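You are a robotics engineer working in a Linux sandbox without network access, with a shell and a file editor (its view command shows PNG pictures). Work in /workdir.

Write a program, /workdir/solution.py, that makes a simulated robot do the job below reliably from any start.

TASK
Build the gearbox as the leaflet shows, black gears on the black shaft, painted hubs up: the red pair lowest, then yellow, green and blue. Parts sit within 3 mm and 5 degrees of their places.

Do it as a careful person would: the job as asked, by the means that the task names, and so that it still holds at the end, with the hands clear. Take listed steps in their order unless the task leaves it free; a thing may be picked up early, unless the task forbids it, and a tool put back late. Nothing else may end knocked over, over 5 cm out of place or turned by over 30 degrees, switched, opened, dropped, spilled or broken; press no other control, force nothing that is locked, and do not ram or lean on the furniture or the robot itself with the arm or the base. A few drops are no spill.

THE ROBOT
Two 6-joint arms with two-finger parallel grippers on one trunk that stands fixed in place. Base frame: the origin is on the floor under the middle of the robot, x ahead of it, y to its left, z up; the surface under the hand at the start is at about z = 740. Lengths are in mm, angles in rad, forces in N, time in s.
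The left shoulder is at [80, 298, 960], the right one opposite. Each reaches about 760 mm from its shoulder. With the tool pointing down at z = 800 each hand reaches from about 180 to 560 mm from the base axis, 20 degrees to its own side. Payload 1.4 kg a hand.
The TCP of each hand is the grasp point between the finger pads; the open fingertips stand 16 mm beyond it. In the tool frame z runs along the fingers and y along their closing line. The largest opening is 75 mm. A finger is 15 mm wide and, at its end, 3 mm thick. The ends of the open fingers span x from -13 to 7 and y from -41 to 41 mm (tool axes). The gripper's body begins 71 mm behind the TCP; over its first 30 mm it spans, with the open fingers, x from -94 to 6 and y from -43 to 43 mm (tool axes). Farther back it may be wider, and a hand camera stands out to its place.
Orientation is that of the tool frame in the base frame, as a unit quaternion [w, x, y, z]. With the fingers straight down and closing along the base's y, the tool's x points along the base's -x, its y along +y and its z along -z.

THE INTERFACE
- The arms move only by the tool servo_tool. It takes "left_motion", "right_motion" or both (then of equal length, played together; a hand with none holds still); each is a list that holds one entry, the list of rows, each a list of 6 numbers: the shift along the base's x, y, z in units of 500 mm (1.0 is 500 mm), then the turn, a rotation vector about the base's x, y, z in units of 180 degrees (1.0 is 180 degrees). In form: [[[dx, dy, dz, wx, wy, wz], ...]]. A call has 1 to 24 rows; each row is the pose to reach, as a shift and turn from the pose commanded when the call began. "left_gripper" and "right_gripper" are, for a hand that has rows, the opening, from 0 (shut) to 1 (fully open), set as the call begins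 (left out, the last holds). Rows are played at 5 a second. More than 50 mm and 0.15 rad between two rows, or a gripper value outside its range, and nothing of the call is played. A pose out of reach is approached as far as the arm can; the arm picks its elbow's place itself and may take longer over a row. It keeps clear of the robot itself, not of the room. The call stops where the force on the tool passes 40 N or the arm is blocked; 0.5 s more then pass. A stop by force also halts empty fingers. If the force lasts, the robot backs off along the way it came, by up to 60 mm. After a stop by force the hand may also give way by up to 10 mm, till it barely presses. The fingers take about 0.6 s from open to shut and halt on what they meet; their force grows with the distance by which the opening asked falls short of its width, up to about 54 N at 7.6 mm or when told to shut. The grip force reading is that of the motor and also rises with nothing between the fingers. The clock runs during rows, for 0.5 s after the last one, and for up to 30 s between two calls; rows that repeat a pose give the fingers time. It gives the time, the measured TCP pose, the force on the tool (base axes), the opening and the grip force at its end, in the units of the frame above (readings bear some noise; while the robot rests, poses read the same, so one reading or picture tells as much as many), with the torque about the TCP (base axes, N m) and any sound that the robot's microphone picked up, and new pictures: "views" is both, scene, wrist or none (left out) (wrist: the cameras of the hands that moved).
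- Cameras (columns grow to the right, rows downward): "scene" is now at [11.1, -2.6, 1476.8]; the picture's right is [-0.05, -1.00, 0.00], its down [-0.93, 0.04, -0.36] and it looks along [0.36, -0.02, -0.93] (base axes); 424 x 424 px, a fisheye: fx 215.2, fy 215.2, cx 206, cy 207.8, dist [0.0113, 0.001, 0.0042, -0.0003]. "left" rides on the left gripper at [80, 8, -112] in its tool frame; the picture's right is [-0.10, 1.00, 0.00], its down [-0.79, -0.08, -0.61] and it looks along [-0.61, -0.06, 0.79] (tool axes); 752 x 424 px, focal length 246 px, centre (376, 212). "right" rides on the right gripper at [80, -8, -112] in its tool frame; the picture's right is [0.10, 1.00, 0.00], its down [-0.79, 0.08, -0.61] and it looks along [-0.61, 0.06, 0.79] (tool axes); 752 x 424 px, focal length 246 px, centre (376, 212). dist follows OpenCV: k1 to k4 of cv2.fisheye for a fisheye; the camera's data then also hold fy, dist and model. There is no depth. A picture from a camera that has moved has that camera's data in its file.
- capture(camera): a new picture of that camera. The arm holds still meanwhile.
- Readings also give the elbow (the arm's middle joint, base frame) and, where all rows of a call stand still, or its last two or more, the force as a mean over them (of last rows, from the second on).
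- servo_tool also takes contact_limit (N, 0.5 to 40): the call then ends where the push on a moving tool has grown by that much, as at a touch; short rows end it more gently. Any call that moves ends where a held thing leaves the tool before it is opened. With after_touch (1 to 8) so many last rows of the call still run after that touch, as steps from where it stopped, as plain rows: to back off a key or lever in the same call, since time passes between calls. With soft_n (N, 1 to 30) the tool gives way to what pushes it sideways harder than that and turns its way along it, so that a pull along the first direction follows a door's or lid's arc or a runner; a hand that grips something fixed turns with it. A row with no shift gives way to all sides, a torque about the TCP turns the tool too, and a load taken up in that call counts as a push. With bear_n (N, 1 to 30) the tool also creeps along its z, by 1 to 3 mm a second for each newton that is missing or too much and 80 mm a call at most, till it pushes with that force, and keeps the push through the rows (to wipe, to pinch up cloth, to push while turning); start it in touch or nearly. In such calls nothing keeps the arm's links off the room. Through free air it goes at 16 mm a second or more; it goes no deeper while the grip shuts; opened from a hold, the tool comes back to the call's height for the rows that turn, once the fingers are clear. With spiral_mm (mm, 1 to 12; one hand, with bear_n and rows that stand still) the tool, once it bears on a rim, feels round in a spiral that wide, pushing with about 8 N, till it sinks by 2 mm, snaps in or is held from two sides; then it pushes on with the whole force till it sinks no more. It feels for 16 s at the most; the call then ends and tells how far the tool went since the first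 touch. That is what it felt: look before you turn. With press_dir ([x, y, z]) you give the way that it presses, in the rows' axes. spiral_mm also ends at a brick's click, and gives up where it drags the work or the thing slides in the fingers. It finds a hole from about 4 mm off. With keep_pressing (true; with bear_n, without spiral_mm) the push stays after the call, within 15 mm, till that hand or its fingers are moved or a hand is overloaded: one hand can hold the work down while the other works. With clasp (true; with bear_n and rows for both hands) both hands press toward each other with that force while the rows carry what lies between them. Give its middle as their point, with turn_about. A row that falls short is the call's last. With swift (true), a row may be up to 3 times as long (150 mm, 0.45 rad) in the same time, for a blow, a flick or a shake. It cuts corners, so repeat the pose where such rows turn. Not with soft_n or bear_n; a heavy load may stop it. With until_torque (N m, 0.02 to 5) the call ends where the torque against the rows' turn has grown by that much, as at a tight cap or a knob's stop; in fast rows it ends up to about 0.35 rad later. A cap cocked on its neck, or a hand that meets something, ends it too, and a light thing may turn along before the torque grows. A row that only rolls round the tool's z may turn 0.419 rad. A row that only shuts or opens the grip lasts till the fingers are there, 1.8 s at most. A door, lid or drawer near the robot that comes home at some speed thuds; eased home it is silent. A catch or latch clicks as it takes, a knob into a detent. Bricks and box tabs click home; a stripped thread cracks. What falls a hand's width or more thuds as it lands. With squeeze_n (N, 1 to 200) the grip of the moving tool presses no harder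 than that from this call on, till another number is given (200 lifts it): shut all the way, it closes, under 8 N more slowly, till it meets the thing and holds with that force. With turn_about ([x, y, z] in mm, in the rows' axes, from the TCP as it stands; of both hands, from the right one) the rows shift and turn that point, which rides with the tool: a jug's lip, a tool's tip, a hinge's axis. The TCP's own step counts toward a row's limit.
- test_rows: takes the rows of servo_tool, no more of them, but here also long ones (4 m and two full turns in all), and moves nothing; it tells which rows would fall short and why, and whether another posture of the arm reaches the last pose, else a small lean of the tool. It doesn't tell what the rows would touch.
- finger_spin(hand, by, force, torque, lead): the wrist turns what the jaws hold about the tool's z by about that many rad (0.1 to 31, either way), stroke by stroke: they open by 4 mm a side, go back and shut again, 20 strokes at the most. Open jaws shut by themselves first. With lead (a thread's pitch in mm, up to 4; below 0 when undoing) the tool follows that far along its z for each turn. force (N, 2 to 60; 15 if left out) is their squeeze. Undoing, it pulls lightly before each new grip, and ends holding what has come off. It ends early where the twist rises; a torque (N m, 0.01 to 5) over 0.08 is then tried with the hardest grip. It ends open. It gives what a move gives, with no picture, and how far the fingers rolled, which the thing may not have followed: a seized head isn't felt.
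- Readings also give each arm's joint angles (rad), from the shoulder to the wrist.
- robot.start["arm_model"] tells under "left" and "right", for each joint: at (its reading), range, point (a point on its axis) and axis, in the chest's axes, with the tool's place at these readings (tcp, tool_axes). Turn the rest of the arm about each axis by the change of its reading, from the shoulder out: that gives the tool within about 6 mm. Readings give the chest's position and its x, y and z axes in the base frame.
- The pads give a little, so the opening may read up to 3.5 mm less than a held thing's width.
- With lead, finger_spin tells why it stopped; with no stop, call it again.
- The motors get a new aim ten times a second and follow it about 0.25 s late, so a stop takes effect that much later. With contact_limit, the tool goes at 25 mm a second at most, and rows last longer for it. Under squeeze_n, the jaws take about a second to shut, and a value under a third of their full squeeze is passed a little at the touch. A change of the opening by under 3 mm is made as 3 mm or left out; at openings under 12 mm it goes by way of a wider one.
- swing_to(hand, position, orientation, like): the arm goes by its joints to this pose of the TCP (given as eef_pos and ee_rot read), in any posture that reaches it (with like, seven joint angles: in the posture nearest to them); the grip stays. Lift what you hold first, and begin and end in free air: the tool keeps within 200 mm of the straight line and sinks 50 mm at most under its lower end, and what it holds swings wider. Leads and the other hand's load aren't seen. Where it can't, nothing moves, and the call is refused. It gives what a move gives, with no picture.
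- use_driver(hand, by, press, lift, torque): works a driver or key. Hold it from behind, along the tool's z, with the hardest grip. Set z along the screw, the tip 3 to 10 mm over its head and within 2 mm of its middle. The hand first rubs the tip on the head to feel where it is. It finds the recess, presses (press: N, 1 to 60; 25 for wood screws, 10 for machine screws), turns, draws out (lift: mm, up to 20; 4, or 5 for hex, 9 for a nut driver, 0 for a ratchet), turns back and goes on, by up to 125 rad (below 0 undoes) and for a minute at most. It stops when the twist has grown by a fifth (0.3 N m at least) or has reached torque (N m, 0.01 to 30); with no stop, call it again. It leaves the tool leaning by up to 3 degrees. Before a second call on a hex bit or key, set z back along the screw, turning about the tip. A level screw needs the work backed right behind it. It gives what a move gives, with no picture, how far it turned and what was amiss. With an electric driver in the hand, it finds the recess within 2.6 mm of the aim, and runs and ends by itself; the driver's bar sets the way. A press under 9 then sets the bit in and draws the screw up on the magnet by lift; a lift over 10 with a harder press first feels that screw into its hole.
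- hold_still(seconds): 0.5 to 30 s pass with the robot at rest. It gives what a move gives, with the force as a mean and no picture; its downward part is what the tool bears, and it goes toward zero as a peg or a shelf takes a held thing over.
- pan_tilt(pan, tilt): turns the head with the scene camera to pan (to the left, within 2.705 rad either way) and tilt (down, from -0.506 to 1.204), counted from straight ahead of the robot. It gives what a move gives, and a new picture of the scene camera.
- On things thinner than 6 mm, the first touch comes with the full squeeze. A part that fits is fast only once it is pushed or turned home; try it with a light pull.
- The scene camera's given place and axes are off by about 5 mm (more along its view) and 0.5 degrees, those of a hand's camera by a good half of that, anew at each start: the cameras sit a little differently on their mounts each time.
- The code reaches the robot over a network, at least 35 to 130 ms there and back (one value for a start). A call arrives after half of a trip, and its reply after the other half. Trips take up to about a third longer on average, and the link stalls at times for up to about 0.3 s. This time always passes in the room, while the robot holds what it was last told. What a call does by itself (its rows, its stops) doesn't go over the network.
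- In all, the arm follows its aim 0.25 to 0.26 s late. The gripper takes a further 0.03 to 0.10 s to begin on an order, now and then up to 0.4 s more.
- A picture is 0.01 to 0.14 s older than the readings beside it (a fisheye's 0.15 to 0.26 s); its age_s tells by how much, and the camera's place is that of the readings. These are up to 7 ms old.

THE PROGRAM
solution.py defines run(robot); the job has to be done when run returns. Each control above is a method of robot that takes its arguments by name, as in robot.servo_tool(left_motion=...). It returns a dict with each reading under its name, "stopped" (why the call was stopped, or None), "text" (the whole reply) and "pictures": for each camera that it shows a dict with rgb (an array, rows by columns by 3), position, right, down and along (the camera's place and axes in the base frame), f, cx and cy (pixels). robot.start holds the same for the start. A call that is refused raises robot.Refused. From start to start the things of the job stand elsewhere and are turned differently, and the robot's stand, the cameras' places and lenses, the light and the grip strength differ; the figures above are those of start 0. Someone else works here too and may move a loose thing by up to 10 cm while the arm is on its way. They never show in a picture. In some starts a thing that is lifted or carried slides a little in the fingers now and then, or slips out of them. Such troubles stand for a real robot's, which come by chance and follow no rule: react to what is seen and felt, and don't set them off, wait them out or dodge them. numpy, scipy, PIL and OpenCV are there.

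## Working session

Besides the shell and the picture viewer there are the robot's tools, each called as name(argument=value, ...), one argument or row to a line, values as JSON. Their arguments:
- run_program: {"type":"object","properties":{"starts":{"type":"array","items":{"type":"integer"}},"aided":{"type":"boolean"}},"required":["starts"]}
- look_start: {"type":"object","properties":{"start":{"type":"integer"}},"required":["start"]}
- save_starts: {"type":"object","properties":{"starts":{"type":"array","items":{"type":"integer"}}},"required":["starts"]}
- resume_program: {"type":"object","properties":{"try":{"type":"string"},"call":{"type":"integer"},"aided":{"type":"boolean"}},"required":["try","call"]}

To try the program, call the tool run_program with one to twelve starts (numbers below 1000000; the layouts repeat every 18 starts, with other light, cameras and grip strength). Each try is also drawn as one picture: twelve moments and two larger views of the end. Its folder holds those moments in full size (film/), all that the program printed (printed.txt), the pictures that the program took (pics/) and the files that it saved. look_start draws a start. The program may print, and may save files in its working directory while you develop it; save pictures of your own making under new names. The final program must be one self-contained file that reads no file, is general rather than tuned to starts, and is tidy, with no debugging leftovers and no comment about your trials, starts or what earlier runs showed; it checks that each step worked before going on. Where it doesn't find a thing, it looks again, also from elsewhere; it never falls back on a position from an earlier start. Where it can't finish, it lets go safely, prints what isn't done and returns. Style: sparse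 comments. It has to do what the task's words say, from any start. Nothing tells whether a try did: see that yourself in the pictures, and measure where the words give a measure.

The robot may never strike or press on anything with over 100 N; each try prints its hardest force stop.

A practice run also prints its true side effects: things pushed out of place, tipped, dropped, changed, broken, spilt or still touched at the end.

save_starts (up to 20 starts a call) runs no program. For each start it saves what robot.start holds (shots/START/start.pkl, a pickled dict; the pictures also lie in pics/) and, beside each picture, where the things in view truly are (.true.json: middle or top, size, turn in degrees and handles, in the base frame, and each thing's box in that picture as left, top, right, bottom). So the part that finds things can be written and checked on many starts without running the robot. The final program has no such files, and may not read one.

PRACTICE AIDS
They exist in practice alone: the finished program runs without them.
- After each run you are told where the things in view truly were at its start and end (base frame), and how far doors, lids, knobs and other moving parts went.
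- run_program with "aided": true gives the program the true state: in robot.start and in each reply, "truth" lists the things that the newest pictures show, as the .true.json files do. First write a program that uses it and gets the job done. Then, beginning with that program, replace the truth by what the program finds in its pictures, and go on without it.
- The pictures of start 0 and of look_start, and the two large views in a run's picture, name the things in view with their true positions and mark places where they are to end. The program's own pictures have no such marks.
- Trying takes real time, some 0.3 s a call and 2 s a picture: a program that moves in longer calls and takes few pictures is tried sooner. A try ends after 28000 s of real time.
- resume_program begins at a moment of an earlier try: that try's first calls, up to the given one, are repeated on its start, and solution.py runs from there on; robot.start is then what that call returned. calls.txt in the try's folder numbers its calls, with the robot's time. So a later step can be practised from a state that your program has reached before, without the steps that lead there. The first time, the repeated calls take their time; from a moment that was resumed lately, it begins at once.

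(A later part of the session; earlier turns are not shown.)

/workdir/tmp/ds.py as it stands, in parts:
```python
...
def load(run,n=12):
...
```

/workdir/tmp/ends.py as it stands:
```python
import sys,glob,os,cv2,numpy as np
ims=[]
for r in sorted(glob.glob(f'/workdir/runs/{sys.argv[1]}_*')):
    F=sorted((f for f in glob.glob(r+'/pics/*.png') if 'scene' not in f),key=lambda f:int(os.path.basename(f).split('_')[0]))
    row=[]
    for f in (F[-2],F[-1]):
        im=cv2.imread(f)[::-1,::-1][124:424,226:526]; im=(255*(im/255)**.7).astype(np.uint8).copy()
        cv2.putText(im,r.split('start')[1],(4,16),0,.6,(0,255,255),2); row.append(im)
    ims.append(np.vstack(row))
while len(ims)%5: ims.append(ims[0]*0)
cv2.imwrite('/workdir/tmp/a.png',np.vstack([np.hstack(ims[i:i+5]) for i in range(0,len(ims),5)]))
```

View /workdir/tmp/a.png

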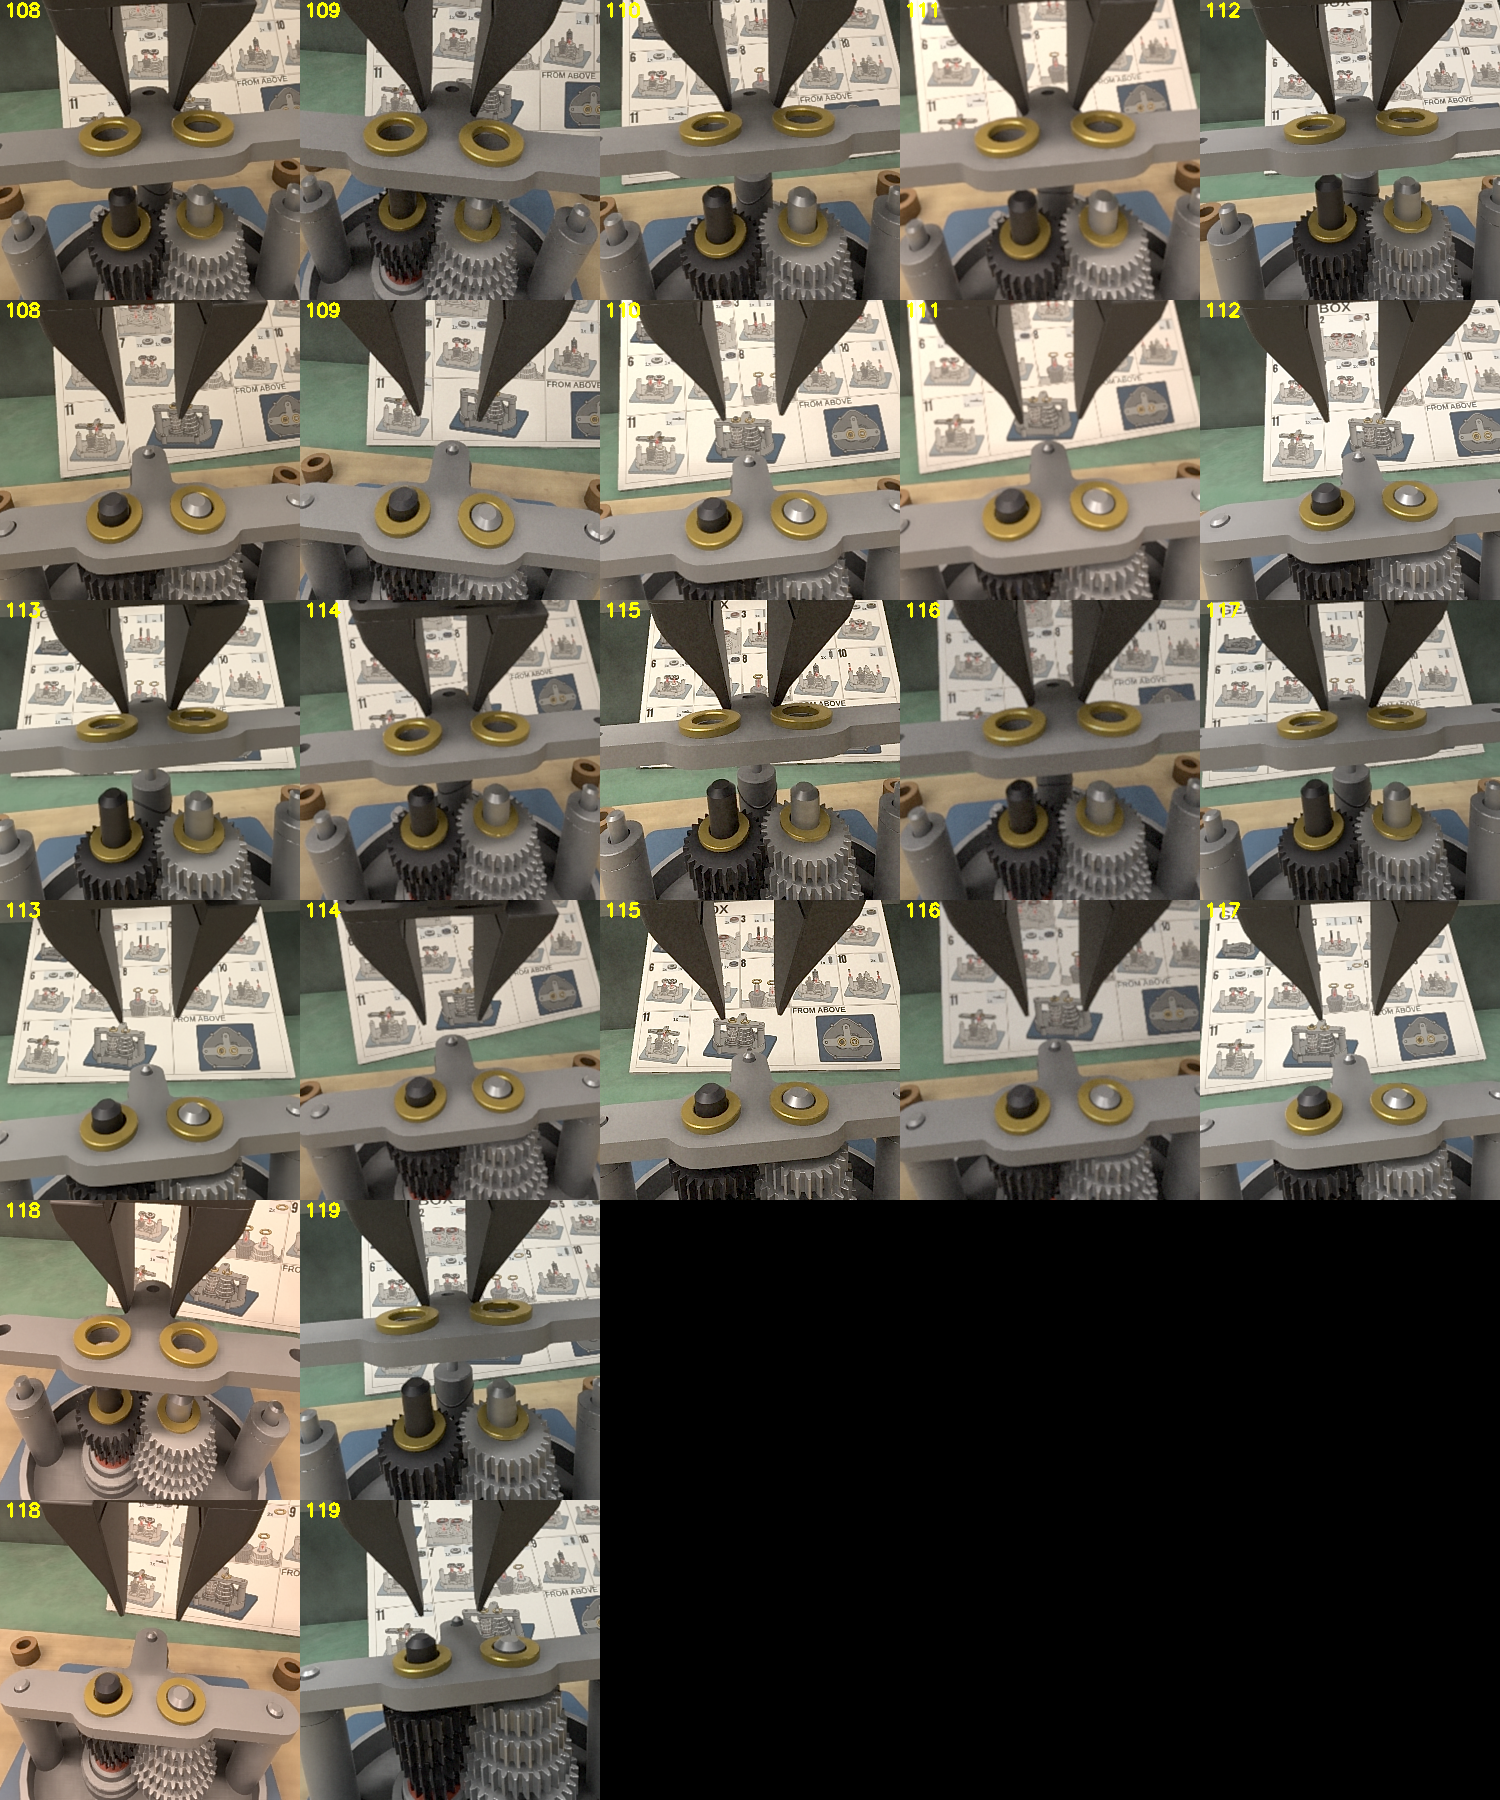

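```bash
cd /workdir; sed -n 60,100p runs/035_start110/calls.txt | cut -c1-200; ls runs/035_start110/pics | sed -n 30,50p; cat tmp/pv.py; cat runs/035_start110/pics/$(ls runs/035_start110/pics | grep json | sed -n 20p)
```

```text
60 188.7 s servo_tool
61 190.5 s servo_tool
62 192.4 s servo_tool
63 194.4 s servo_tool
64 196.0 s servo_tool
65 199.1 s servo_tool
66 199.9 s servo_tool
67 201.5 s servo_tool
68 202.4 s servo_tool
69 203.9 s servo_tool
70 204.7 s servo_tool
71 206.2 s servo_tool
72 208.4 s servo_tool
73 211.0 s servo_tool
74 213.0 s servo_tool
75 215.1 s servo_tool
76 219.5 s servo_tool
77 223.7 s servo_tool
78 225.2 s servo_tool
79 226.9 s servo_tool
80 229.1 s servo_tool
81 231.0 s servo_tool
82 232.9 s servo_tool
83 234.9 s servo_tool
84 236.8 s servo_tool
85 238.4 s servo_tool
86 241.5 s servo_tool
87 242.2 s servo_tool
88 243.8 s servo_tool
89 244.6 s servo_tool
90 246.1 s servo_tool
91 246.9 s servo_tool
92 248.4 s servo_tool
93 250.8 s servo_tool
94 253.2 s servo_tool
95 254.7 s servo_tool
96 256.9 s servo_tool
97 264.6 s servo_tool
98 267.5 s servo_tool
99 269.9 s servo_tool
100 271.5 s servo_tool
021_left.png
023_left.json
023_left.png
024_left.json
024_left.png
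026_left.json
026_left.png
035_left.json
035_left.png
043_left.json
043_left.png
048_right.json
048_right.png
050_right.json
050_right.png
058_right.json
058_right.png
069_right.json
069_right.png
074_left.json
074_left.png
# pv.py scale cols x0 x1 y0 y1 run:call ...   (upright crops)
import sys; sys.path.insert(0,'/workdir/tmp')
from ds import *
sc=float(sys.argv[1]);cols=int(sys.argv[2]);x0,x1,y0,y1=map(int,sys.argv[3:7]);ims=[]
for a in sys.argv[7:]:
    if ':' in a: run,a=a.split(':')
    f=picmap(run)[int(a)]
    im=cv2.imread(f)[::-1,::-1][y0:y1,x0:x1]; im=(255*(im/255)**.7).astype(np.uint8)
    ims.append(cv2.resize(im,None,fx=sc,fy=sc,interpolation=cv2.INTER_CUBIC if sc>1 else cv2.INTER_AREA))
while len(ims)%cols: ims.append(ims[0]*0)
cv2.imwrite('/workdir/tmp/a.png',np.vstack([np.hstack(ims[i:i+cols]) for i in range(0,len(ims),cols)]))
{"position": [570.0, 61.1, 963.6], "right": [0.556, -0.8269, -0.0849], "down": [-0.7036, -0.5225, 0.4817], "along": [-0.4427, -0.2081, -0.8722], "f": 246.3, "cx": 376.0, "cy": 212.0, "age_s": 0.052}
```

```bash
cd /workdir; cat > tmp/hubs.py <<'E'
# last picture of every visit to the housing, per run
import sys,glob,os,cv2,json,re,numpy as np
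HY={0:60,1:-90,2:10,3:60,4:10,5:-40,6:60,7:-40,8:60,9:-40,10:-140,11:-40}
rows=[]
for r in sorted(glob.glob(f'/workdir/runs/{sys.argv[1]}_*')):
    F=sorted((f for f in glob.glob(r+'/pics/*.png') if 'scene' not in f),key=lambda f:int(os.path.basename(f).split('_')[0]))
    J=[json.load(open(f[:-3]+'json')) for f in F]
    tcp=np.array([np.array(j['position'])+137*np.array(j['along'])+2*np.array(j['down']) for j in J])
    c=tcp[-1]-[31,0,0]
    near=(np.abs(tcp[:,0]-c[0])<22)&(np.abs(tcp[:,1]-c[1])<40)&(tcp[:,2]<935)
    K=[k for k in range(1,len(F)-1) if near[k] and near[k-1] and not near[k+1]]
    row=[]
    for k in K[4:14]:
        j=J[k]; p=np.array([tcp[k][0],tcp[k][1],800+3.5*len(row)])-j['position']
        u=p@j['right']/(p@j['along'])*j['f']+376; v=p@j['down']/(p@j['along'])*j['f']+212
        im=cv2.getRectSubPix(cv2.imread(F[k]),(130,130),(float(u),float(v)))[::-1,::-1]
        row.append((255*(im/255)**.7).astype(np.uint8).copy())
    while len(row)<10: row.append(np.zeros((130,130,3),np.uint8))
    row=np.hstack(row); cv2.putText(row,r.split('start')[1]+f' {len(K)}',(4,16),0,.6,(0,255,255),2); rows.append(row)
cv2.imwrite('/workdir/tmp/a.png',np.vstack(rows))
E
python3 tmp/hubs.py 035
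```

```text
(no output)
```

View /workdir/tmp/a.png

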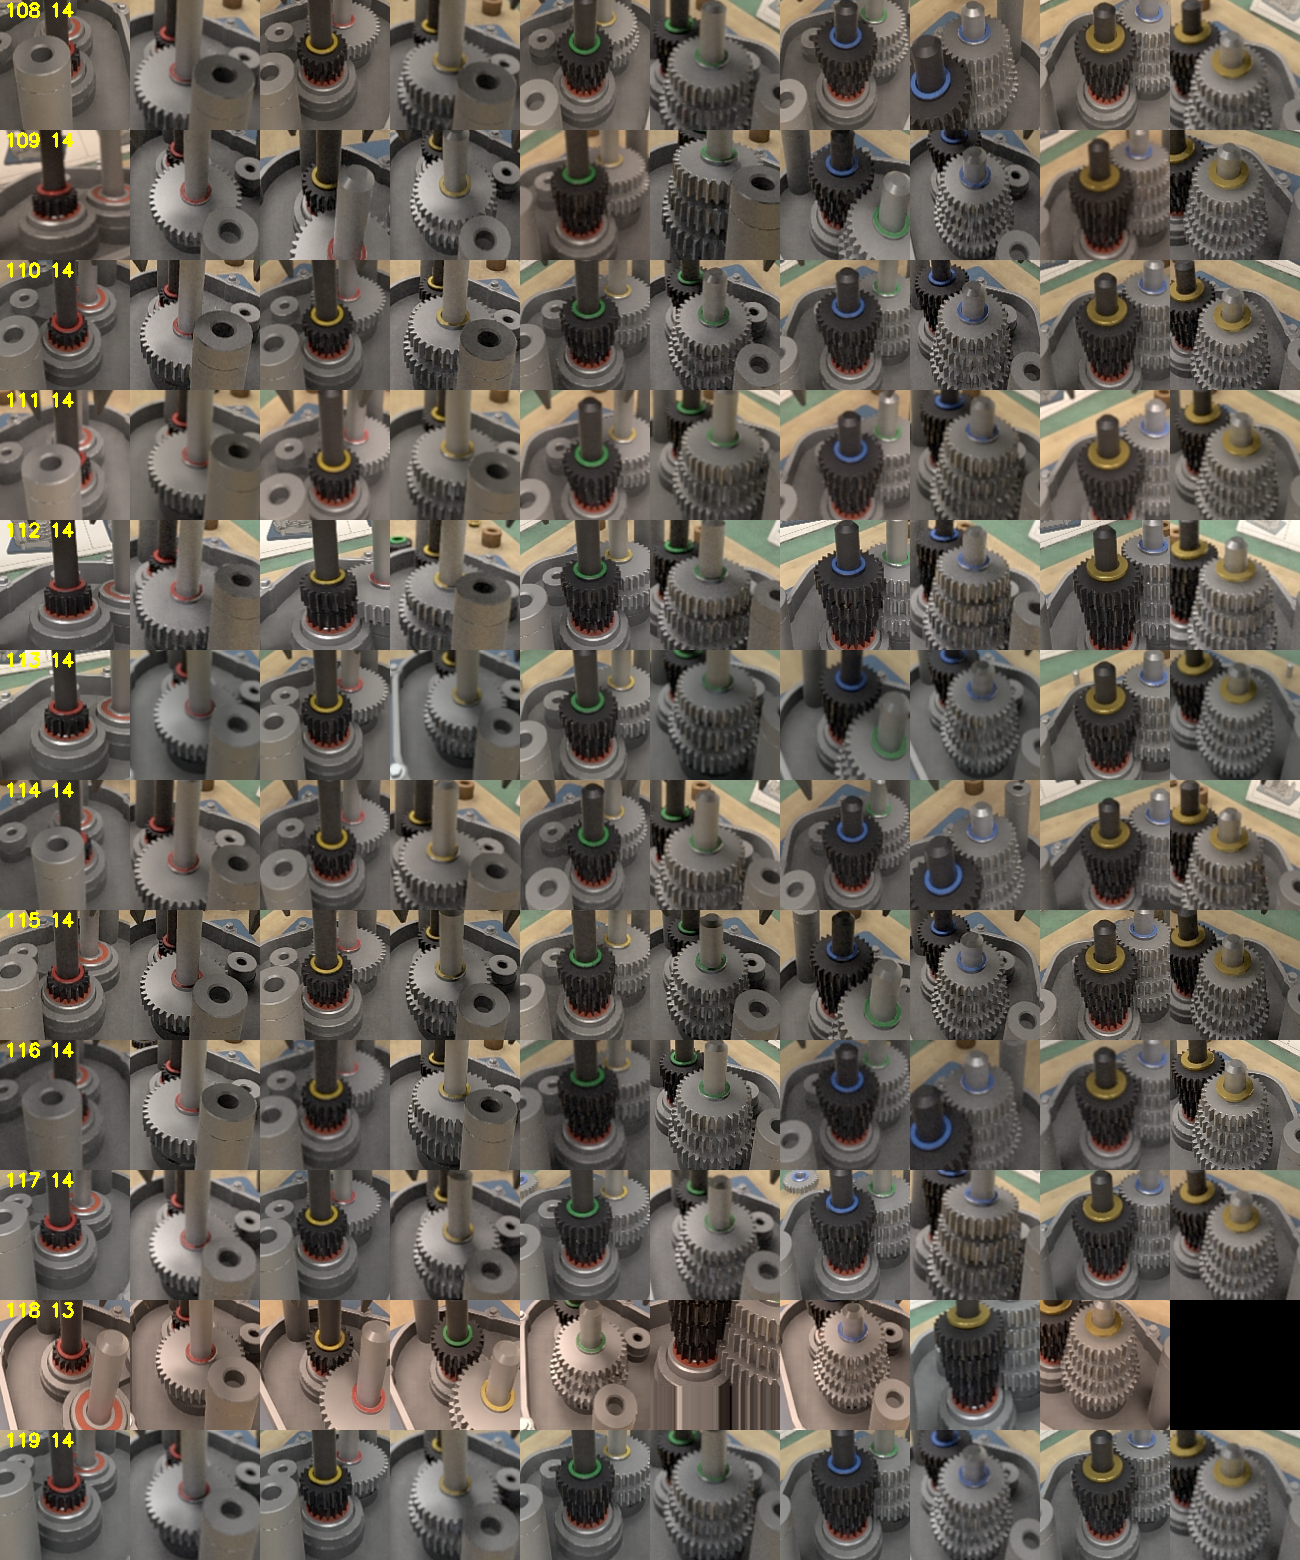

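run_program(
  starts=[120,121,122,123,124,125,138,139,140,141,142,143],
  aided=false,
)

```text
start 120: the program ran to its end; ended at 922 s after 407 calls; force stops 0; side effects: none; picture: runs/036_start120/film.png
truly, at the start (base frame, mm): ball bearing middle [358.0, 46.0, 759.0], turned 48.0 degrees; main shaft middle [624.0, 60.0, 804.0], turned -90.0 degrees; thrust washer middle [624.0, 135.0, 763.0], turned -90.0 degrees; dowel pin middle [433.0, 170.0, 765.0], turned -71.0 degrees; ball bearing middle [519.0, -343.0, 759.0], turned -150.0 degrees; output shaft middle [624.0, -240.0, 801.0], turned -90.0 degrees; thrust washer middle [624.0, -315.0, 763.0], turned -90.0 degrees; dowel pin middle [643.0, -360.0, 765.0], turned -86.0 degrees; smallest black gear middle [639.0, 269.0, 760.0], turned 118.0 degrees; largest silver gear middle [328.0, -270.0, 757.0], turned 65.0 degrees; small black gear middle [424.0, 130.0, 760.0], turned 58.0 degrees; large silver gear middle [454.0, -439.0, 760.0], turned 23.0 degrees; large black gear middle [403.0, -21.0, 760.0], turned -125.0 degrees; small silver gear middle [334.0, -372.0, 758.0], turned -79.0 degrees; largest black gear middle [543.0, 94.0, 760.0], turned -124.0 degrees; smallest silver gear middle [350.0, -89.0, 760.0], turned -112.0 degrees
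truly, at the end (base frame, mm): ball bearing middle [519.0, -69.0, 783.0], turned -169.0 degrees; main shaft middle [519.0, -69.0, 818.0], turned -110.0 degrees; thrust washer middle [518.0, -69.0, 842.0], turned -111.0 degrees; output shaft middle [519.0, -111.0, 815.0], turned -69.0 degrees; thrust washer middle [519.0, -111.0, 842.0], turned -70.0 degrees; dowel pin middle [519.0, -164.0, 846.0], turned -71.0 degrees; smallest black gear middle [519.0, -69.0, 795.0], turned 123.0 degrees; largest silver gear middle [519.0, -111.0, 795.0], turned 138.0 degrees; small black gear middle [519.0, -69.0, 808.0], turned 99.0 degrees; large silver gear middle [519.0, -111.0, 808.0], turned 117.0 degrees; large black gear middle [519.0, -69.0, 821.0], turned -107.0 degrees; small silver gear middle [519.0, -111.0, 821.0], turned -17.0 degrees; largest black gear middle [519.0, -69.0, 834.0], turned -141.0 degrees; smallest silver gear middle [519.0, -111.0, 834.0], turned -88.0 degrees; shift drum middle [569.0, -90.0, 814.0], turned 37.0 degrees; end plate middle [540.0, -90.0, 851.0], turned -90.0 degrees
Setback: the ball bearing has moved
The gearbox is built.

start 121: the program ran to its end; ended at 865 s after 386 calls; force stops 0; side effects: none; picture: runs/036_start121/film.png
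truly, at the start (base frame, mm): ball bearing middle [521.0, 94.0, 759.0], turned -28.0 degrees; main shaft middle [624.0, 60.0, 804.0], turned -90.0 degrees; dowel pin middle [377.0, 21.0, 765.0], turned -159.0 degrees; ball bearing middle [462.0, -241.0, 759.0], turned 30.0 degrees; output shaft middle [624.0, -240.0, 801.0], turned -90.0 degrees; thrust washer middle [624.0, -315.0, 763.0], turned -90.0 degrees; dowel pin middle [480.0, -450.0, 765.0], turned 8.0 degrees; smallest black gear middle [572.0, 103.0, 760.0], turned 10.0 degrees; largest silver gear middle [538.0, -432.0, 760.0], turned 164.0 degrees; small black gear middle [640.0, 216.0, 760.0], turned -88.0 degrees; large silver gear middle [404.0, -80.0, 760.0], turned 147.0 degrees; large black gear middle [458.0, 57.0, 760.0], turned 12.0 degrees; small silver gear middle [531.0, -230.0, 760.0], turned -176.0 degrees; largest black gear middle [332.0, 165.0, 757.0], turned -66.0 degrees; smallest silver gear middle [444.0, -323.0, 760.0], turned 114.0 degrees; shift drum middle [354.0, -337.0, 799.0], turned -76.0 degrees
truly, at the end (base frame, mm): ball bearing middle [519.0, -69.0, 783.0], turned -43.0 degrees; main shaft middle [519.0, -69.0, 818.0], turned -110.0 degrees; thrust washer middle [519.0, -69.0, 842.0], turned -111.0 degrees; output shaft middle [519.0, -111.0, 815.0], turned -81.0 degrees; thrust washer middle [519.0, -111.0, 842.0], turned -70.0 degrees; dowel pin middle [519.0, -164.0, 846.0], turned 46.0 degrees; smallest black gear middle [519.0, -69.0, 795.0], turned 2.0 degrees; largest silver gear middle [519.0, -111.0, 795.0], turned -113.0 degrees; small black gear middle [519.0, -69.0, 808.0], turned -68.0 degrees; large silver gear middle [518.0, -110.0, 808.0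], turned -178.0 degrees; large black gear middle [519.0, -69.0, 821.0], turned 20.0 degrees; small silver gear middle [519.0, -110.0, 821.0], turned -67.0 degrees; largest black gear middle [519.0, -69.0, 834.0], turned -31.0 degrees; smallest silver gear middle [519.0, -110.0, 834.0], turned 166.0 degrees; shift drum middle [569.0, -90.0, 814.0], turned -56.0 degrees; end plate middle [540.0, -90.0, 851.0], turned -90.0 degrees
The gearbox is built.

start 122: the program ran to its end; ended at 892 s after 398 calls; force stops 0; side effects: none; picture: runs/036_start122/film.png
truly, at the start (base frame, mm): ball bearing middle [516.0, 281.0, 759.0], turned -9.0 degrees; main shaft middle [624.0, 160.0, 804.0], turned -90.0 degrees; thrust washer middle [624.0, 235.0, 763.0], turned -90.0 degrees; dowel pin middle [441.0, 174.0, 765.0], turned -54.0 degrees; ball bearing middle [352.0, -103.0, 759.0], turned -33.0 degrees; output shaft middle [624.0, -140.0, 801.0], turned -90.0 degrees; thrust washer middle [624.0, -215.0, 763.0], turned -90.0 degrees; dowel pin middle [386.0, -174.0, 765.0], turned -145.0 degrees; smallest black gear middle [394.0, 277.0, 760.0], turned 120.0 degrees; largest silver gear middle [324.0, -197.0, 756.0], turned 127.0 degrees; small black gear middle [346.0, 216.0, 760.0], turned 104.0 degrees; large silver gear middle [351.0, -22.0, 760.0], turned 171.0 degrees; large black gear middle [543.0, 207.0, 760.0], turned -165.0 degrees; small silver gear middle [479.0, -340.0, 760.0], turned -155.0 degrees; largest black gear middle [340.0, 129.0, 760.0], turned 66.0 degrees; smallest silver gear middle [436.0, -265.0, 760.0], turned -37.0 degrees
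truly, at the end (base frame, mm): main shaft middle [519.0, 31.0, 818.0], turned -110.0 degrees; dowel pin middle [519.0, 84.0, 846.0], turned -59.0 degrees; output shaft middle [519.0, -11.0, 815.0], turned -70.0 degrees; dowel pin middle [519.0, -64.0, 846.0], turned -141.0 degrees; largest silver gear middle [519.0, -11.0, 795.0], turned -166.0 degrees; large silver gear middle [519.0, -11.0, 808.0], turned -173.0 degrees; large black gear middle [519.0, 31.0, 821.0], turned 148.0 degrees; small silver gear middle [519.0, -11.0, 821.0], turned -97.0 degrees; largest black gear middle [519.0, 31.0, 834.0], turned 57.0 degrees; smallest silver gear middle [519.0, -11.0, 834.0], turned 10.0 degrees; shift drum middle [569.0, 10.0, 814.0], turned -175.0 degrees; end plate middle [541.0, 10.0, 851.0], turned -90.0 degrees
The gearbox is built.

start 123: the program ran to its end; ended at 919 s after 404 calls; force stops 0; side effects: none; picture: runs/036_start123/film.png
truly, at the start (base frame, mm): ball bearing middle [560.0, 248.0, 759.0], turned -56.0 degrees; main shaft middle [624.0, 160.0, 804.0], turned -90.0 degrees; thrust washer middle [624.0, 235.0, 763.0], turned -90.0 degrees; dowel pin middle [434.0, 100.0, 765.0], turned 78.0 degrees; ball bearing middle [362.0, -13.0, 759.0], turned 121.0 degrees; output shaft middle [624.0, -140.0, 801.0], turned -90.0 degrees; dowel pin middle [392.0, 31.0, 765.0], turned 103.0 degrees; smallest black gear middle [356.0, 280.0, 760.0], turned 133.0 degrees; largest silver gear middle [425.0, -325.0, 760.0], turned 137.0 degrees; small black gear middle [331.0, 183.0, 755.0], turned 93.0 degrees; large silver gear middle [549.0, -155.0, 760.0], turned -90.0 degrees; large black gear middle [374.0, 101.0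, 760.0], turned 51.0 degrees; small silver gear middle [458.0, -199.0, 760.0], turned -164.0 degrees; largest black gear middle [433.0, 198.0, 760.0], turned 1.0 degrees; smallest silver gear middle [346.0, -256.0, 760.0], turned -169.0 degrees; shift drum middle [527.0, -310.0, 799.0], turned 165.0 degrees
truly, at the end (base frame, mm): main shaft middle [519.0, 31.0, 818.0], turned -109.0 degrees; dowel pin middle [520.0, 84.0, 846.0], turned 81.0 degrees; output shaft middle [519.0, -11.0, 815.0], turned -67.0 degrees; dowel pin middle [520.0, -64.0, 847.0], turned 96.0 degrees; largest silver gear middle [520.0, -10.0, 795.0], turned -144.0 degrees; small black gear middle [519.0, 31.0, 808.0], turned -2.0 degrees; large silver gear middle [519.0, -10.0, 808.0], turned -44.0 degrees; large black gear middle [519.0, 31.0, 821.0], turned 29.0 degrees; small silver gear middle [519.0, -10.0, 821.0], turned -124.0 degrees; largest black gear middle [519.0, 32.0, 834.0], turned -12.0 degrees; smallest silver gear middle [519.0, -10.0, 834.0], turned -124.0 degrees; shift drum middle [570.0, 10.0, 814.0], turned -142.0 degrees; end plate middle [541.0, 10.0, 851.0], turned -90.0 degrees
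Setback: the black gear with the blue hub has moved
The gearbox is built.

start 124: the program ran to its end; ended at 851 s after 383 calls; force stops 0; side effects: none; picture: runs/036_start124/film.png
truly, at the start (base frame, mm): ball bearing middle [465.0, 181.0, 759.0], turned -166.0 degrees; main shaft middle [624.0, 110.0, 804.0], turned -90.0 degrees; dowel pin middle [581.0, 280.0, 765.0], turned 22.0 degrees; ball bearing middle [363.0, -138.0, 759.0], turned -150.0 degrees; output shaft middle [624.0, -190.0, 801.0], turned -90.0 degrees; dowel pin middle [543.0, -394.0, 765.0], turned 111.0 degrees; smallest black gear middle [653.0, 295.0, 760.0], turned -46.0 degrees; largest silver gear middle [528.0, -247.0, 760.0], turned 64.0 degrees; small black gear middle [538.0, 197.0, 760.0], turned -141.0 degrees; large silver gear middle [391.0, -51.0, 760.0], turned -24.0 degrees; large black gear middle [386.0, 129.0, 760.0], turned -28.0 degrees; small silver gear middle [565.0, -344.0, 760.0], turned 5.0 degrees; largest black gear middle [548.0, 135.0, 760.0], turned 41.0 degrees; smallest silver gear middle [420.0, -215.0, 760.0], turned -11.0 degrees; shift drum middle [675.0, -344.0, 785.0], turned 73.0 degrees; end plate middle [459.0, 311.0, 770.0], turned 0.0 degrees
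truly, at the end (base frame, mm): ball bearing middle [519.0, -19.0, 783.0], turned 153.0 degrees; main shaft middle [519.0, -19.0, 818.0], turned -110.0 degrees; dowel pin middle [519.0, 34.0, 846.0], turned -1.0 degrees; output shaft middle [519.0, -61.0, 815.0], turned -70.0 degrees; dowel pin middle [519.0, -114.0, 846.0], turned 140.0 degrees; smallest black gear middle [519.0, -19.0, 795.0], turned -103.0 degrees; largest silver gear middle [519.0, -61.0, 795.0], turned 129.0 degrees; small black gear middle [519.0, -19.0, 808.0], turned 170.0 degrees; large silver gear middle [519.0, -61.0, 808.0], turned 14.0 degrees; small silver gear middle [519.0, -61.0, 821.0], turned 71.0 degrees; largest black gear middle [519.0, -19.0, 834.0], turned 19.0 degrees; smallest silver gear middle [519.0, -62.0, 834.0], turned 22.0 degrees; shift drum middle [569.0, -40.0, 814.0], turned 120.0 degrees; end plate middle [541.0, -41.0, 851.0], turned -90.0 degrees
Setback: stopped in row 4 (left hand): the held thing left the tool
The gearbox is built.

start 125: the program ran to its end; ended at 832 s after 379 calls; force stops 0; side effects: none; picture: runs/036_start125/film.png
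truly, at the start (base frame, mm): ball bearing middle [355.0, 322.0, 759.0], turned 3.0 degrees; main shaft middle [624.0, 210.0, 804.0], turned -90.0 degrees; thrust washer middle [624.0, 285.0, 763.0], turned -90.0 degrees; dowel pin middle [392.0, 149.0, 765.0], turned 117.0 degrees; ball bearing middle [502.0, -314.0, 759.0], turned -160.0 degrees; output shaft middle [624.0, -90.0, 801.0], turned -90.0 degrees; thrust washer middle [624.0, -165.0, 763.0], turned -90.0 degrees; dowel pin middle [464.0, -181.0, 765.0], turned -98.0 degrees; smallest black gear middle [535.0, 196.0, 760.0], turned 84.0 degrees; largest silver gear middle [452.0, -239.0, 760.0], turned 171.0 degrees; small black gear middle [659.0, 381.0, 760.0], turned 173.0 degrees; large silver gear middle [350.0, 79.0, 760.0], turned 14.0 degrees; large black gear middle [459.0, 330.0, 760.0], turned 40.0 degrees; small silver gear middle [579.0, -306.0, 760.0], turned 82.0 degrees; largest black gear middle [342.0, 181.0, 760.0], turned 103.0 degrees; smallest silver gear middle [356.0, -75.0, 760.0], turned 143.0 degrees
truly, at the end (base frame, mm): ball bearing middle [519.0, 81.0, 783.0], turned -141.0 degrees; main shaft middle [519.0, 80.0, 818.0], turned -98.0 degrees; dowel pin middle [519.0, 134.0, 846.0], turned 121.0 degrees; output shaft middle [519.0, 39.0, 815.0], turned -71.0 degrees; dowel pin middle [519.0, -14.0, 846.0], turned -84.0 degrees; smallest black gear middle [519.0, 80.0, 795.0], turned 72.0 degrees; largest silver gear middle [519.0, 39.0, 795.0], turned -126.0 degrees; small black gear middle [519.0, 80.0, 808.0], turned 89.0 degrees; large silver gear middle [519.0, 39.0, 808.0], turned 31.0 degrees; large black gear middle [519.0, 80.0, 821.0], turned -18.0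 degrees; small silver gear middle [519.0, 38.0, 821.0], turned 130.0 degrees; largest black gear middle [519.0, 80.0, 834.0], turned 86.0 degrees; smallest silver gear middle [519.0, 38.0, 834.0], turned 140.0 degrees; shift drum middle [569.0, 60.0, 814.0], turned 22.0 degrees; end plate middle [541.0, 59.0, 851.0], turned -90.0 degrees
Setback: the black gear with the yellow hub has moved
The gearbox is built.

start 138: the program ran to its end; ended at 1030 s after 483 calls; force stops 0; side effects: none; picture: runs/036_start138/film.png
truly, at the start (base frame, mm): ball bearing middle [358.0, 46.0, 759.0], turned 48.0 degrees; main shaft middle [624.0, 60.0, 804.0], turned -90.0 degrees; dowel pin middle [433.0, 170.0, 765.0], turned -71.0 degrees; ball bearing middle [519.0, -343.0, 759.0], turned -150.0 degrees; output shaft middle [624.0, -240.0, 801.0], turned -90.0 degrees; thrust washer middle [624.0, -315.0, 763.0], turned -90.0 degrees; dowel pin middle [643.0, -360.0, 765.0], turned -86.0 degrees; smallest black gear middle [639.0, 269.0, 760.0], turned 118.0 degrees; largest silver gear middle [328.0, -270.0, 757.0], turned 65.0 degrees; small black gear middle [424.0, 130.0, 760.0], turned 58.0 degrees; large silver gear middle [454.0, -439.0, 760.0], turned 23.0 degrees; large black gear middle [403.0, -21.0, 760.0], turned -125.0 degrees; small silver gear middle [334.0, -372.0, 758.0], turned -79.0 degrees; largest black gear middle [543.0, 94.0, 760.0], turned -124.0 degrees; smallest silver gear middle [350.0, -89.0, 760.0], turned -112.0 degrees; shift drum middle [539.0, -451.0, 799.0], turned 8.0 degrees
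truly, at the end (base frame, mm): ball bearing middle [519.0, -69.0, 783.0], turned -77.0 degrees; main shaft middle [519.0, -69.0, 818.0], turned -110.0 degrees; thrust washer middle [520.0, -69.0, 842.0], turned -111.0 degrees; output shaft middle [519.0, -111.0, 815.0], turned -70.0 degrees; thrust washer middle [519.0, -111.0, 842.0], turned -70.0 degrees; dowel pin middle [519.0, -164.0, 846.0], turned -69.0 degrees; smallest black gear middle [519.0, -69.0, 795.0], turned 136.0 degrees; largest silver gear middle [519.0, -111.0, 795.0], turned 138.0 degrees; small black gear middle [519.0, -69.0, 808.0], turned 93.0 degrees; large silver gear middle [519.0, -111.0, 808.0], turned 111.0 degrees; large black gear middle [520.0, -69.0, 821.0], turned -114.0 degrees; small silver gear middle [519.0, -111.0, 821.0], turned -11.0 degrees; largest black gear middle [519.0, -69.0, 834.0], turned -143.0 degrees; smallest silver gear middle [519.0, -111.0, 834.0], turned -99.0 degrees; shift drum middle [569.0, -90.0, 814.0], turned 44.0 degrees; end plate middle [540.0, -90.0, 851.0], turned -90.0 degrees
Setback: stopped in row 4 (right hand): the held thing left the tool
Setback: stopped in row 5 (right hand): the held thing left the tool
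Setback: stopped in row 5 (left hand): the held thing left the tool
The gearbox is built.

start 139: the program ran to its end; ended at 1061 s after 484 calls; force stops 0; side effects: none; picture: runs/036_start139/film.png
truly, at the start (base frame, mm): ball bearing middle [521.0, 94.0, 759.0], turned -28.0 degrees; main shaft middle [624.0, 60.0, 804.0], turned -90.0 degrees; dowel pin middle [377.0, 21.0, 765.0], turned -159.0 degrees; ball bearing middle [462.0, -241.0, 759.0], turned 30.0 degrees; output shaft middle [624.0, -240.0, 801.0], turned -90.0 degrees; thrust washer middle [624.0, -315.0, 763.0], turned -90.0 degrees; dowel pin middle [480.0, -450.0, 765.0], turned 8.0 degrees; smallest black gear middle [572.0, 103.0, 760.0], turned 10.0 degrees; largest silver gear middle [538.0, -432.0, 760.0], turned 164.0 degrees; small black gear middle [640.0, 216.0, 760.0], turned -88.0 degrees; large silver gear middle [404.0, -80.0, 760.0], turned 147.0 degrees; large black gear middle [458.0, 57.0, 760.0], turned 12.0 degrees; small silver gear middle [531.0, -230.0, 760.0], turned -176.0 degrees; largest black gear middle [332.0, 165.0, 757.0], turned -66.0 degrees; smallest silver gear middle [444.0, -323.0, 760.0], turned 114.0 degrees; shift drum middle [354.0, -337.0, 799.0], turned -76.0 degrees
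truly, at the end (base frame, mm): ball bearing middle [519.0, -69.0, 783.0], turned -46.0 degrees; main shaft middle [519.0, -69.0, 818.0], turned -110.0 degrees; thrust washer middle [519.0, -69.0, 842.0], turned -111.0 degrees; output shaft middle [519.0, -111.0, 815.0], turned -80.0 degrees; thrust washer middle [518.0, -111.0, 842.0], turned -70.0 degrees; dowel pin middle [519.0, -164.0, 846.0], turned 40.0 degrees; smallest black gear middle [519.0, -69.0, 795.0], turned 14.0 degrees; largest silver gear middle [519.0, -111.0, 795.0], turned -115.0 degrees; small black gear middle [519.0, -69.0, 808.0], turned -97.0 degrees; large silver gear middle [519.0, -111.0, 808.0], turned -178.0 degrees; large black gear middle [519.0, -69.0, 821.0], turned 16.0 degrees; small silver gear middle [519.0, -110.0, 821.0], turned -58.0 degrees; largest black gear middle [519.0, -69.0, 834.0], turned -25.0 degrees; smallest silver gear middle [519.0, -111.0, 834.0], turned 179.0 degrees; shift drum middle [569.0, -90.0, 814.0], turned -61.0 degrees; end plate middle [540.0, -90.0, 851.0], turned -90.0 degrees
Setback: stopped in row 5 (right hand): the held thing left the tool
Setback: stopped in row 6 (right hand): the held thing left the tool
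The gearbox is built.

start 140: the program ran to its end; ended at 832 s after 373 calls; force stops 0; side effects: none; picture: runs/036_start140/film.png
truly, at the start (base frame, mm): ball bearing middle [516.0, 281.0, 759.0], turned -9.0 degrees; main shaft middle [624.0, 160.0, 804.0], turned -90.0 degrees; thrust washer middle [624.0, 235.0, 763.0], turned -90.0 degrees; dowel pin middle [441.0, 174.0, 765.0], turned -54.0 degrees; ball bearing middle [352.0, -103.0, 759.0], turned -33.0 degrees; output shaft middle [624.0, -140.0, 801.0], turned -90.0 degrees; thrust washer middle [624.0, -215.0, 763.0], turned -90.0 degrees; dowel pin middle [386.0, -174.0, 765.0], turned -145.0 degrees; smallest black gear middle [394.0, 277.0, 760.0], turned 120.0 degrees; largest silver gear middle [324.0, -197.0, 756.0], turned 127.0 degrees; small black gear middle [346.0, 216.0, 760.0], turned 104.0 degrees; large silver gear middle [351.0, -22.0, 760.0], turned 171.0 degrees; large black gear middle [543.0, 207.0, 760.0], turned -165.0 degrees; small silver gear middle [479.0, -340.0, 760.0], turned -155.0 degrees; largest black gear middle [340.0, 129.0, 760.0], turned 66.0 degrees; smallest silver gear middle [436.0, -265.0, 760.0], turned -37.0 degrees
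truly, at the end (base frame, mm): main shaft middle [519.0, 31.0, 818.0], turned -110.0 degrees; dowel pin middle [519.0, 84.0, 846.0], turned -64.0 degrees; output shaft middle [519.0, -11.0, 815.0], turned -70.0 degrees; dowel pin middle [519.0, -64.0, 846.0], turned -134.0 degrees; largest silver gear middle [519.0, -11.0, 795.0], turned -151.0 degrees; large silver gear middle [519.0, -11.0, 808.0], turned -173.0 degrees; large black gear middle [520.0, 31.0, 821.0], turned 153.0 degrees; small silver gear middle [518.0, -11.0, 821.0], turned -99.0 degrees; largest black gear middle [519.0, 30.0, 834.0], turned 49.0 degrees; smallest silver gear middle [519.0, -11.0, 834.0], turned 12.0 degrees; shift drum middle [569.0, 10.0, 815.0], turned -172.0 degrees; end plate middle [540.0, 9.0, 851.0], turned -90.0 degrees
The gearbox is built.

start 141: the program ran to its end; ended at 918 s after 394 calls; force stops 0; side effects: none; picture: runs/036_start141/film.png
truly, at the start (base frame, mm): ball bearing middle [560.0, 248.0, 759.0], turned -56.0 degrees; main shaft middle [624.0, 160.0, 804.0], turned -90.0 degrees; thrust washer middle [624.0, 235.0, 763.0], turned -90.0 degrees; dowel pin middle [434.0, 100.0, 765.0], turned 78.0 degrees; ball bearing middle [362.0, -13.0, 759.0], turned 121.0 degrees; output shaft middle [624.0, -140.0, 801.0], turned -90.0 degrees; dowel pin middle [392.0, 31.0, 765.0], turned 103.0 degrees; smallest black gear middle [356.0, 280.0, 760.0], turned 133.0 degrees; largest silver gear middle [425.0, -325.0, 760.0], turned 137.0 degrees; small black gear middle [331.0, 183.0, 755.0], turned 93.0 degrees; large silver gear middle [549.0, -155.0, 760.0], turned -90.0 degrees; large black gear middle [374.0, 101.0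, 760.0], turned 51.0 degrees; small silver gear middle [458.0, -199.0, 760.0], turned -164.0 degrees; largest black gear middle [433.0, 198.0, 760.0], turned 1.0 degrees; smallest silver gear middle [346.0, -256.0, 760.0], turned -169.0 degrees; shift drum middle [527.0, -310.0, 799.0], turned 165.0 degrees
truly, at the end (base frame, mm): main shaft middle [520.0, 31.0, 818.0], turned -110.0 degrees; dowel pin middle [519.0, 84.0, 846.0], turned 80.0 degrees; output shaft middle [519.0, -11.0, 815.0], turned -70.0 degrees; dowel pin middle [519.0, -64.0, 846.0], turned 89.0 degrees; largest silver gear middle [520.0, -11.0, 795.0], turned -149.0 degrees; large silver gear middle [519.0, -11.0, 808.0], turned -41.0 degrees; large black gear middle [519.0, 31.0, 821.0], turned 32.0 degrees; small silver gear middle [519.0, -11.0, 821.0], turned -124.0 degrees; largest black gear middle [519.0, 31.0, 834.0], turned -30.0 degrees; smallest silver gear middle [519.0, -11.0, 834.0], turned -124.0 degrees; shift drum middle [569.0, 10.0, 815.0], turned -141.0 degrees; end plate middle [540.0, 9.0, 851.0], turned -90.0 degrees
The gearbox is built.

start 142: the program ran to its end; ended at 874 s after 402 calls; force stops 0; side effects: none; picture: runs/036_start142/film.png
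truly, at the start (base frame, mm): ball bearing middle [465.0, 181.0, 759.0], turned -166.0 degrees; main shaft middle [624.0, 110.0, 804.0], turned -90.0 degrees; thrust washer middle [624.0, 185.0, 763.0], turned -90.0 degrees; dowel pin middle [581.0, 280.0, 765.0], turned 22.0 degrees; ball bearing middle [363.0, -138.0, 759.0], turned -150.0 degrees; thrust washer middle [624.0, -265.0, 763.0], turned -90.0 degrees; dowel pin middle [543.0, -394.0, 765.0], turned 111.0 degrees; smallest black gear middle [653.0, 295.0, 760.0], turned -46.0 degrees; largest silver gear middle [528.0, -247.0, 760.0], turned 64.0 degrees; small black gear middle [538.0, 197.0, 760.0], turned -141.0 degrees; large silver gear middle [391.0, -51.0, 760.0], turned -24.0 degrees; large black gear middle [386.0, 129.0, 760.0], turned -28.0 degrees; small silver gear middle [565.0, -344.0, 760.0], turned 5.0 degrees; largest black gear middle [548.0, 135.0, 760.0], turned 41.0 degrees; smallest silver gear middle [420.0, -215.0, 760.0], turned -11.0 degrees; shift drum middle [675.0, -344.0, 785.0], turned 73.0 degrees
truly, at the end (base frame, mm): ball bearing middle [519.0, -19.0, 783.0], turned 159.0 degrees; main shaft middle [519.0, -19.0, 818.0], turned -113.0 degrees; dowel pin middle [519.0, 34.0, 846.0], turned -8.0 degrees; output shaft middle [519.0, -61.0, 815.0], turned -71.0 degrees; dowel pin middle [519.0, -114.0, 846.0], turned 143.0 degrees; smallest black gear middle [519.0, -19.0, 795.0], turned -90.0 degrees; largest silver gear middle [518.0, -61.0, 795.0], turned 127.0 degrees; small black gear middle [519.0, -19.0, 808.0], turned 174.0 degrees; large silver gear middle [518.0, -61.0, 808.0], turned 11.0 degrees; large black gear middle [519.0, -19.0, 821.0],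 turned -48.0 degrees; small silver gear middle [519.0, -61.0, 821.0], turned 65.0 degrees; largest black gear middle [519.0, -19.0, 834.0], turned 24.0 degrees; smallest silver gear middle [519.0, -61.0, 834.0], turned 28.0 degrees; shift drum middle [569.0, -40.0, 814.0], turned 119.0 degrees; end plate middle [540.0, -40.0, 851.0], turned -90.0 degrees
Setback: the black gear with the red hub has moved
The gearbox is built.

start 143: the program ran to its end; ended at 913 s after 403 calls; force stops 0; side effects: none; picture: runs/036_start143/film.png
truly, at the start (base frame, mm): ball bearing middle [355.0, 322.0, 759.0], turned 3.0 degrees; main shaft middle [624.0, 210.0, 804.0], turned -90.0 degrees; dowel pin middle [392.0, 149.0, 765.0], turned 117.0 degrees; ball bearing middle [502.0, -314.0, 759.0], turned -160.0 degrees; output shaft middle [624.0, -90.0, 801.0], turned -90.0 degrees; dowel pin middle [464.0, -181.0, 765.0], turned -98.0 degrees; smallest black gear middle [535.0, 196.0, 760.0], turned 84.0 degrees; largest silver gear middle [452.0, -239.0, 760.0], turned 171.0 degrees; small black gear middle [659.0, 381.0, 760.0], turned 173.0 degrees; large silver gear middle [350.0, 79.0, 760.0], turned 14.0 degrees; large black gear middle [459.0, 330.0, 760.0], turned 40.0 degrees; small silver gear middle [579.0, -306.0, 760.0], turned 82.0 degrees; largest black gear middle [342.0, 181.0, 760.0], turned 103.0 degrees; smallest silver gear middle [356.0, -75.0, 760.0], turned 143.0 degrees; shift drum middle [648.0, -294.0, 799.0], turned -14.0 degrees; end plate middle [459.0, 411.0, 770.0], turned 0.0 degrees
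truly, at the end (base frame, mm): ball bearing middle [519.0, 81.0, 783.0], turned 153.0 degrees; main shaft middle [519.0, 80.0, 818.0], turned -100.0 degrees; dowel pin middle [519.0, 134.0, 846.0], turned 124.0 degrees; output shaft middle [519.0, 39.0, 815.0], turned -68.0 degrees; dowel pin middle [519.0, -14.0, 846.0], turned -81.0 degrees; smallest black gear middle [519.0, 80.0, 795.0], turned 80.0 degrees; largest silver gear middle [519.0, 39.0, 795.0], turned -125.0 degrees; small black gear middle [519.0, 80.0, 808.0], turned 87.0 degrees; large silver gear middle [519.0, 38.0, 808.0], turned 24.0 degrees; large black gear middle [519.0, 80.0, 821.0], turned -15.0 degrees; small silver gear middle [519.0, 38.0, 821.0], turned 135.0 degrees; largest black gear middle [519.0, 80.0, 834.0], turned 85.0 degrees; smallest silver gear middle [519.0, 38.0, 834.0], turned 142.0 degrees; shift drum middle [569.0, 60.0, 814.0], turned 29.0 degrees; end plate middle [540.0, 59.0, 851.0], turned -90.0 degrees
Setback: stopped in row 15 (left hand): the held thing left the tool
Setback: stopped in row 6 (right hand): the held thing left the tool
Setback: stopped in row 6 (left hand): the held thing left the tool
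The gearbox is built.
```

```bash
cd /workdir; python3 tmp/ends.py 036; cp tmp/a.png tmp/b.png; python3 tmp/hubs.py 036
```

```text
(no output)
```

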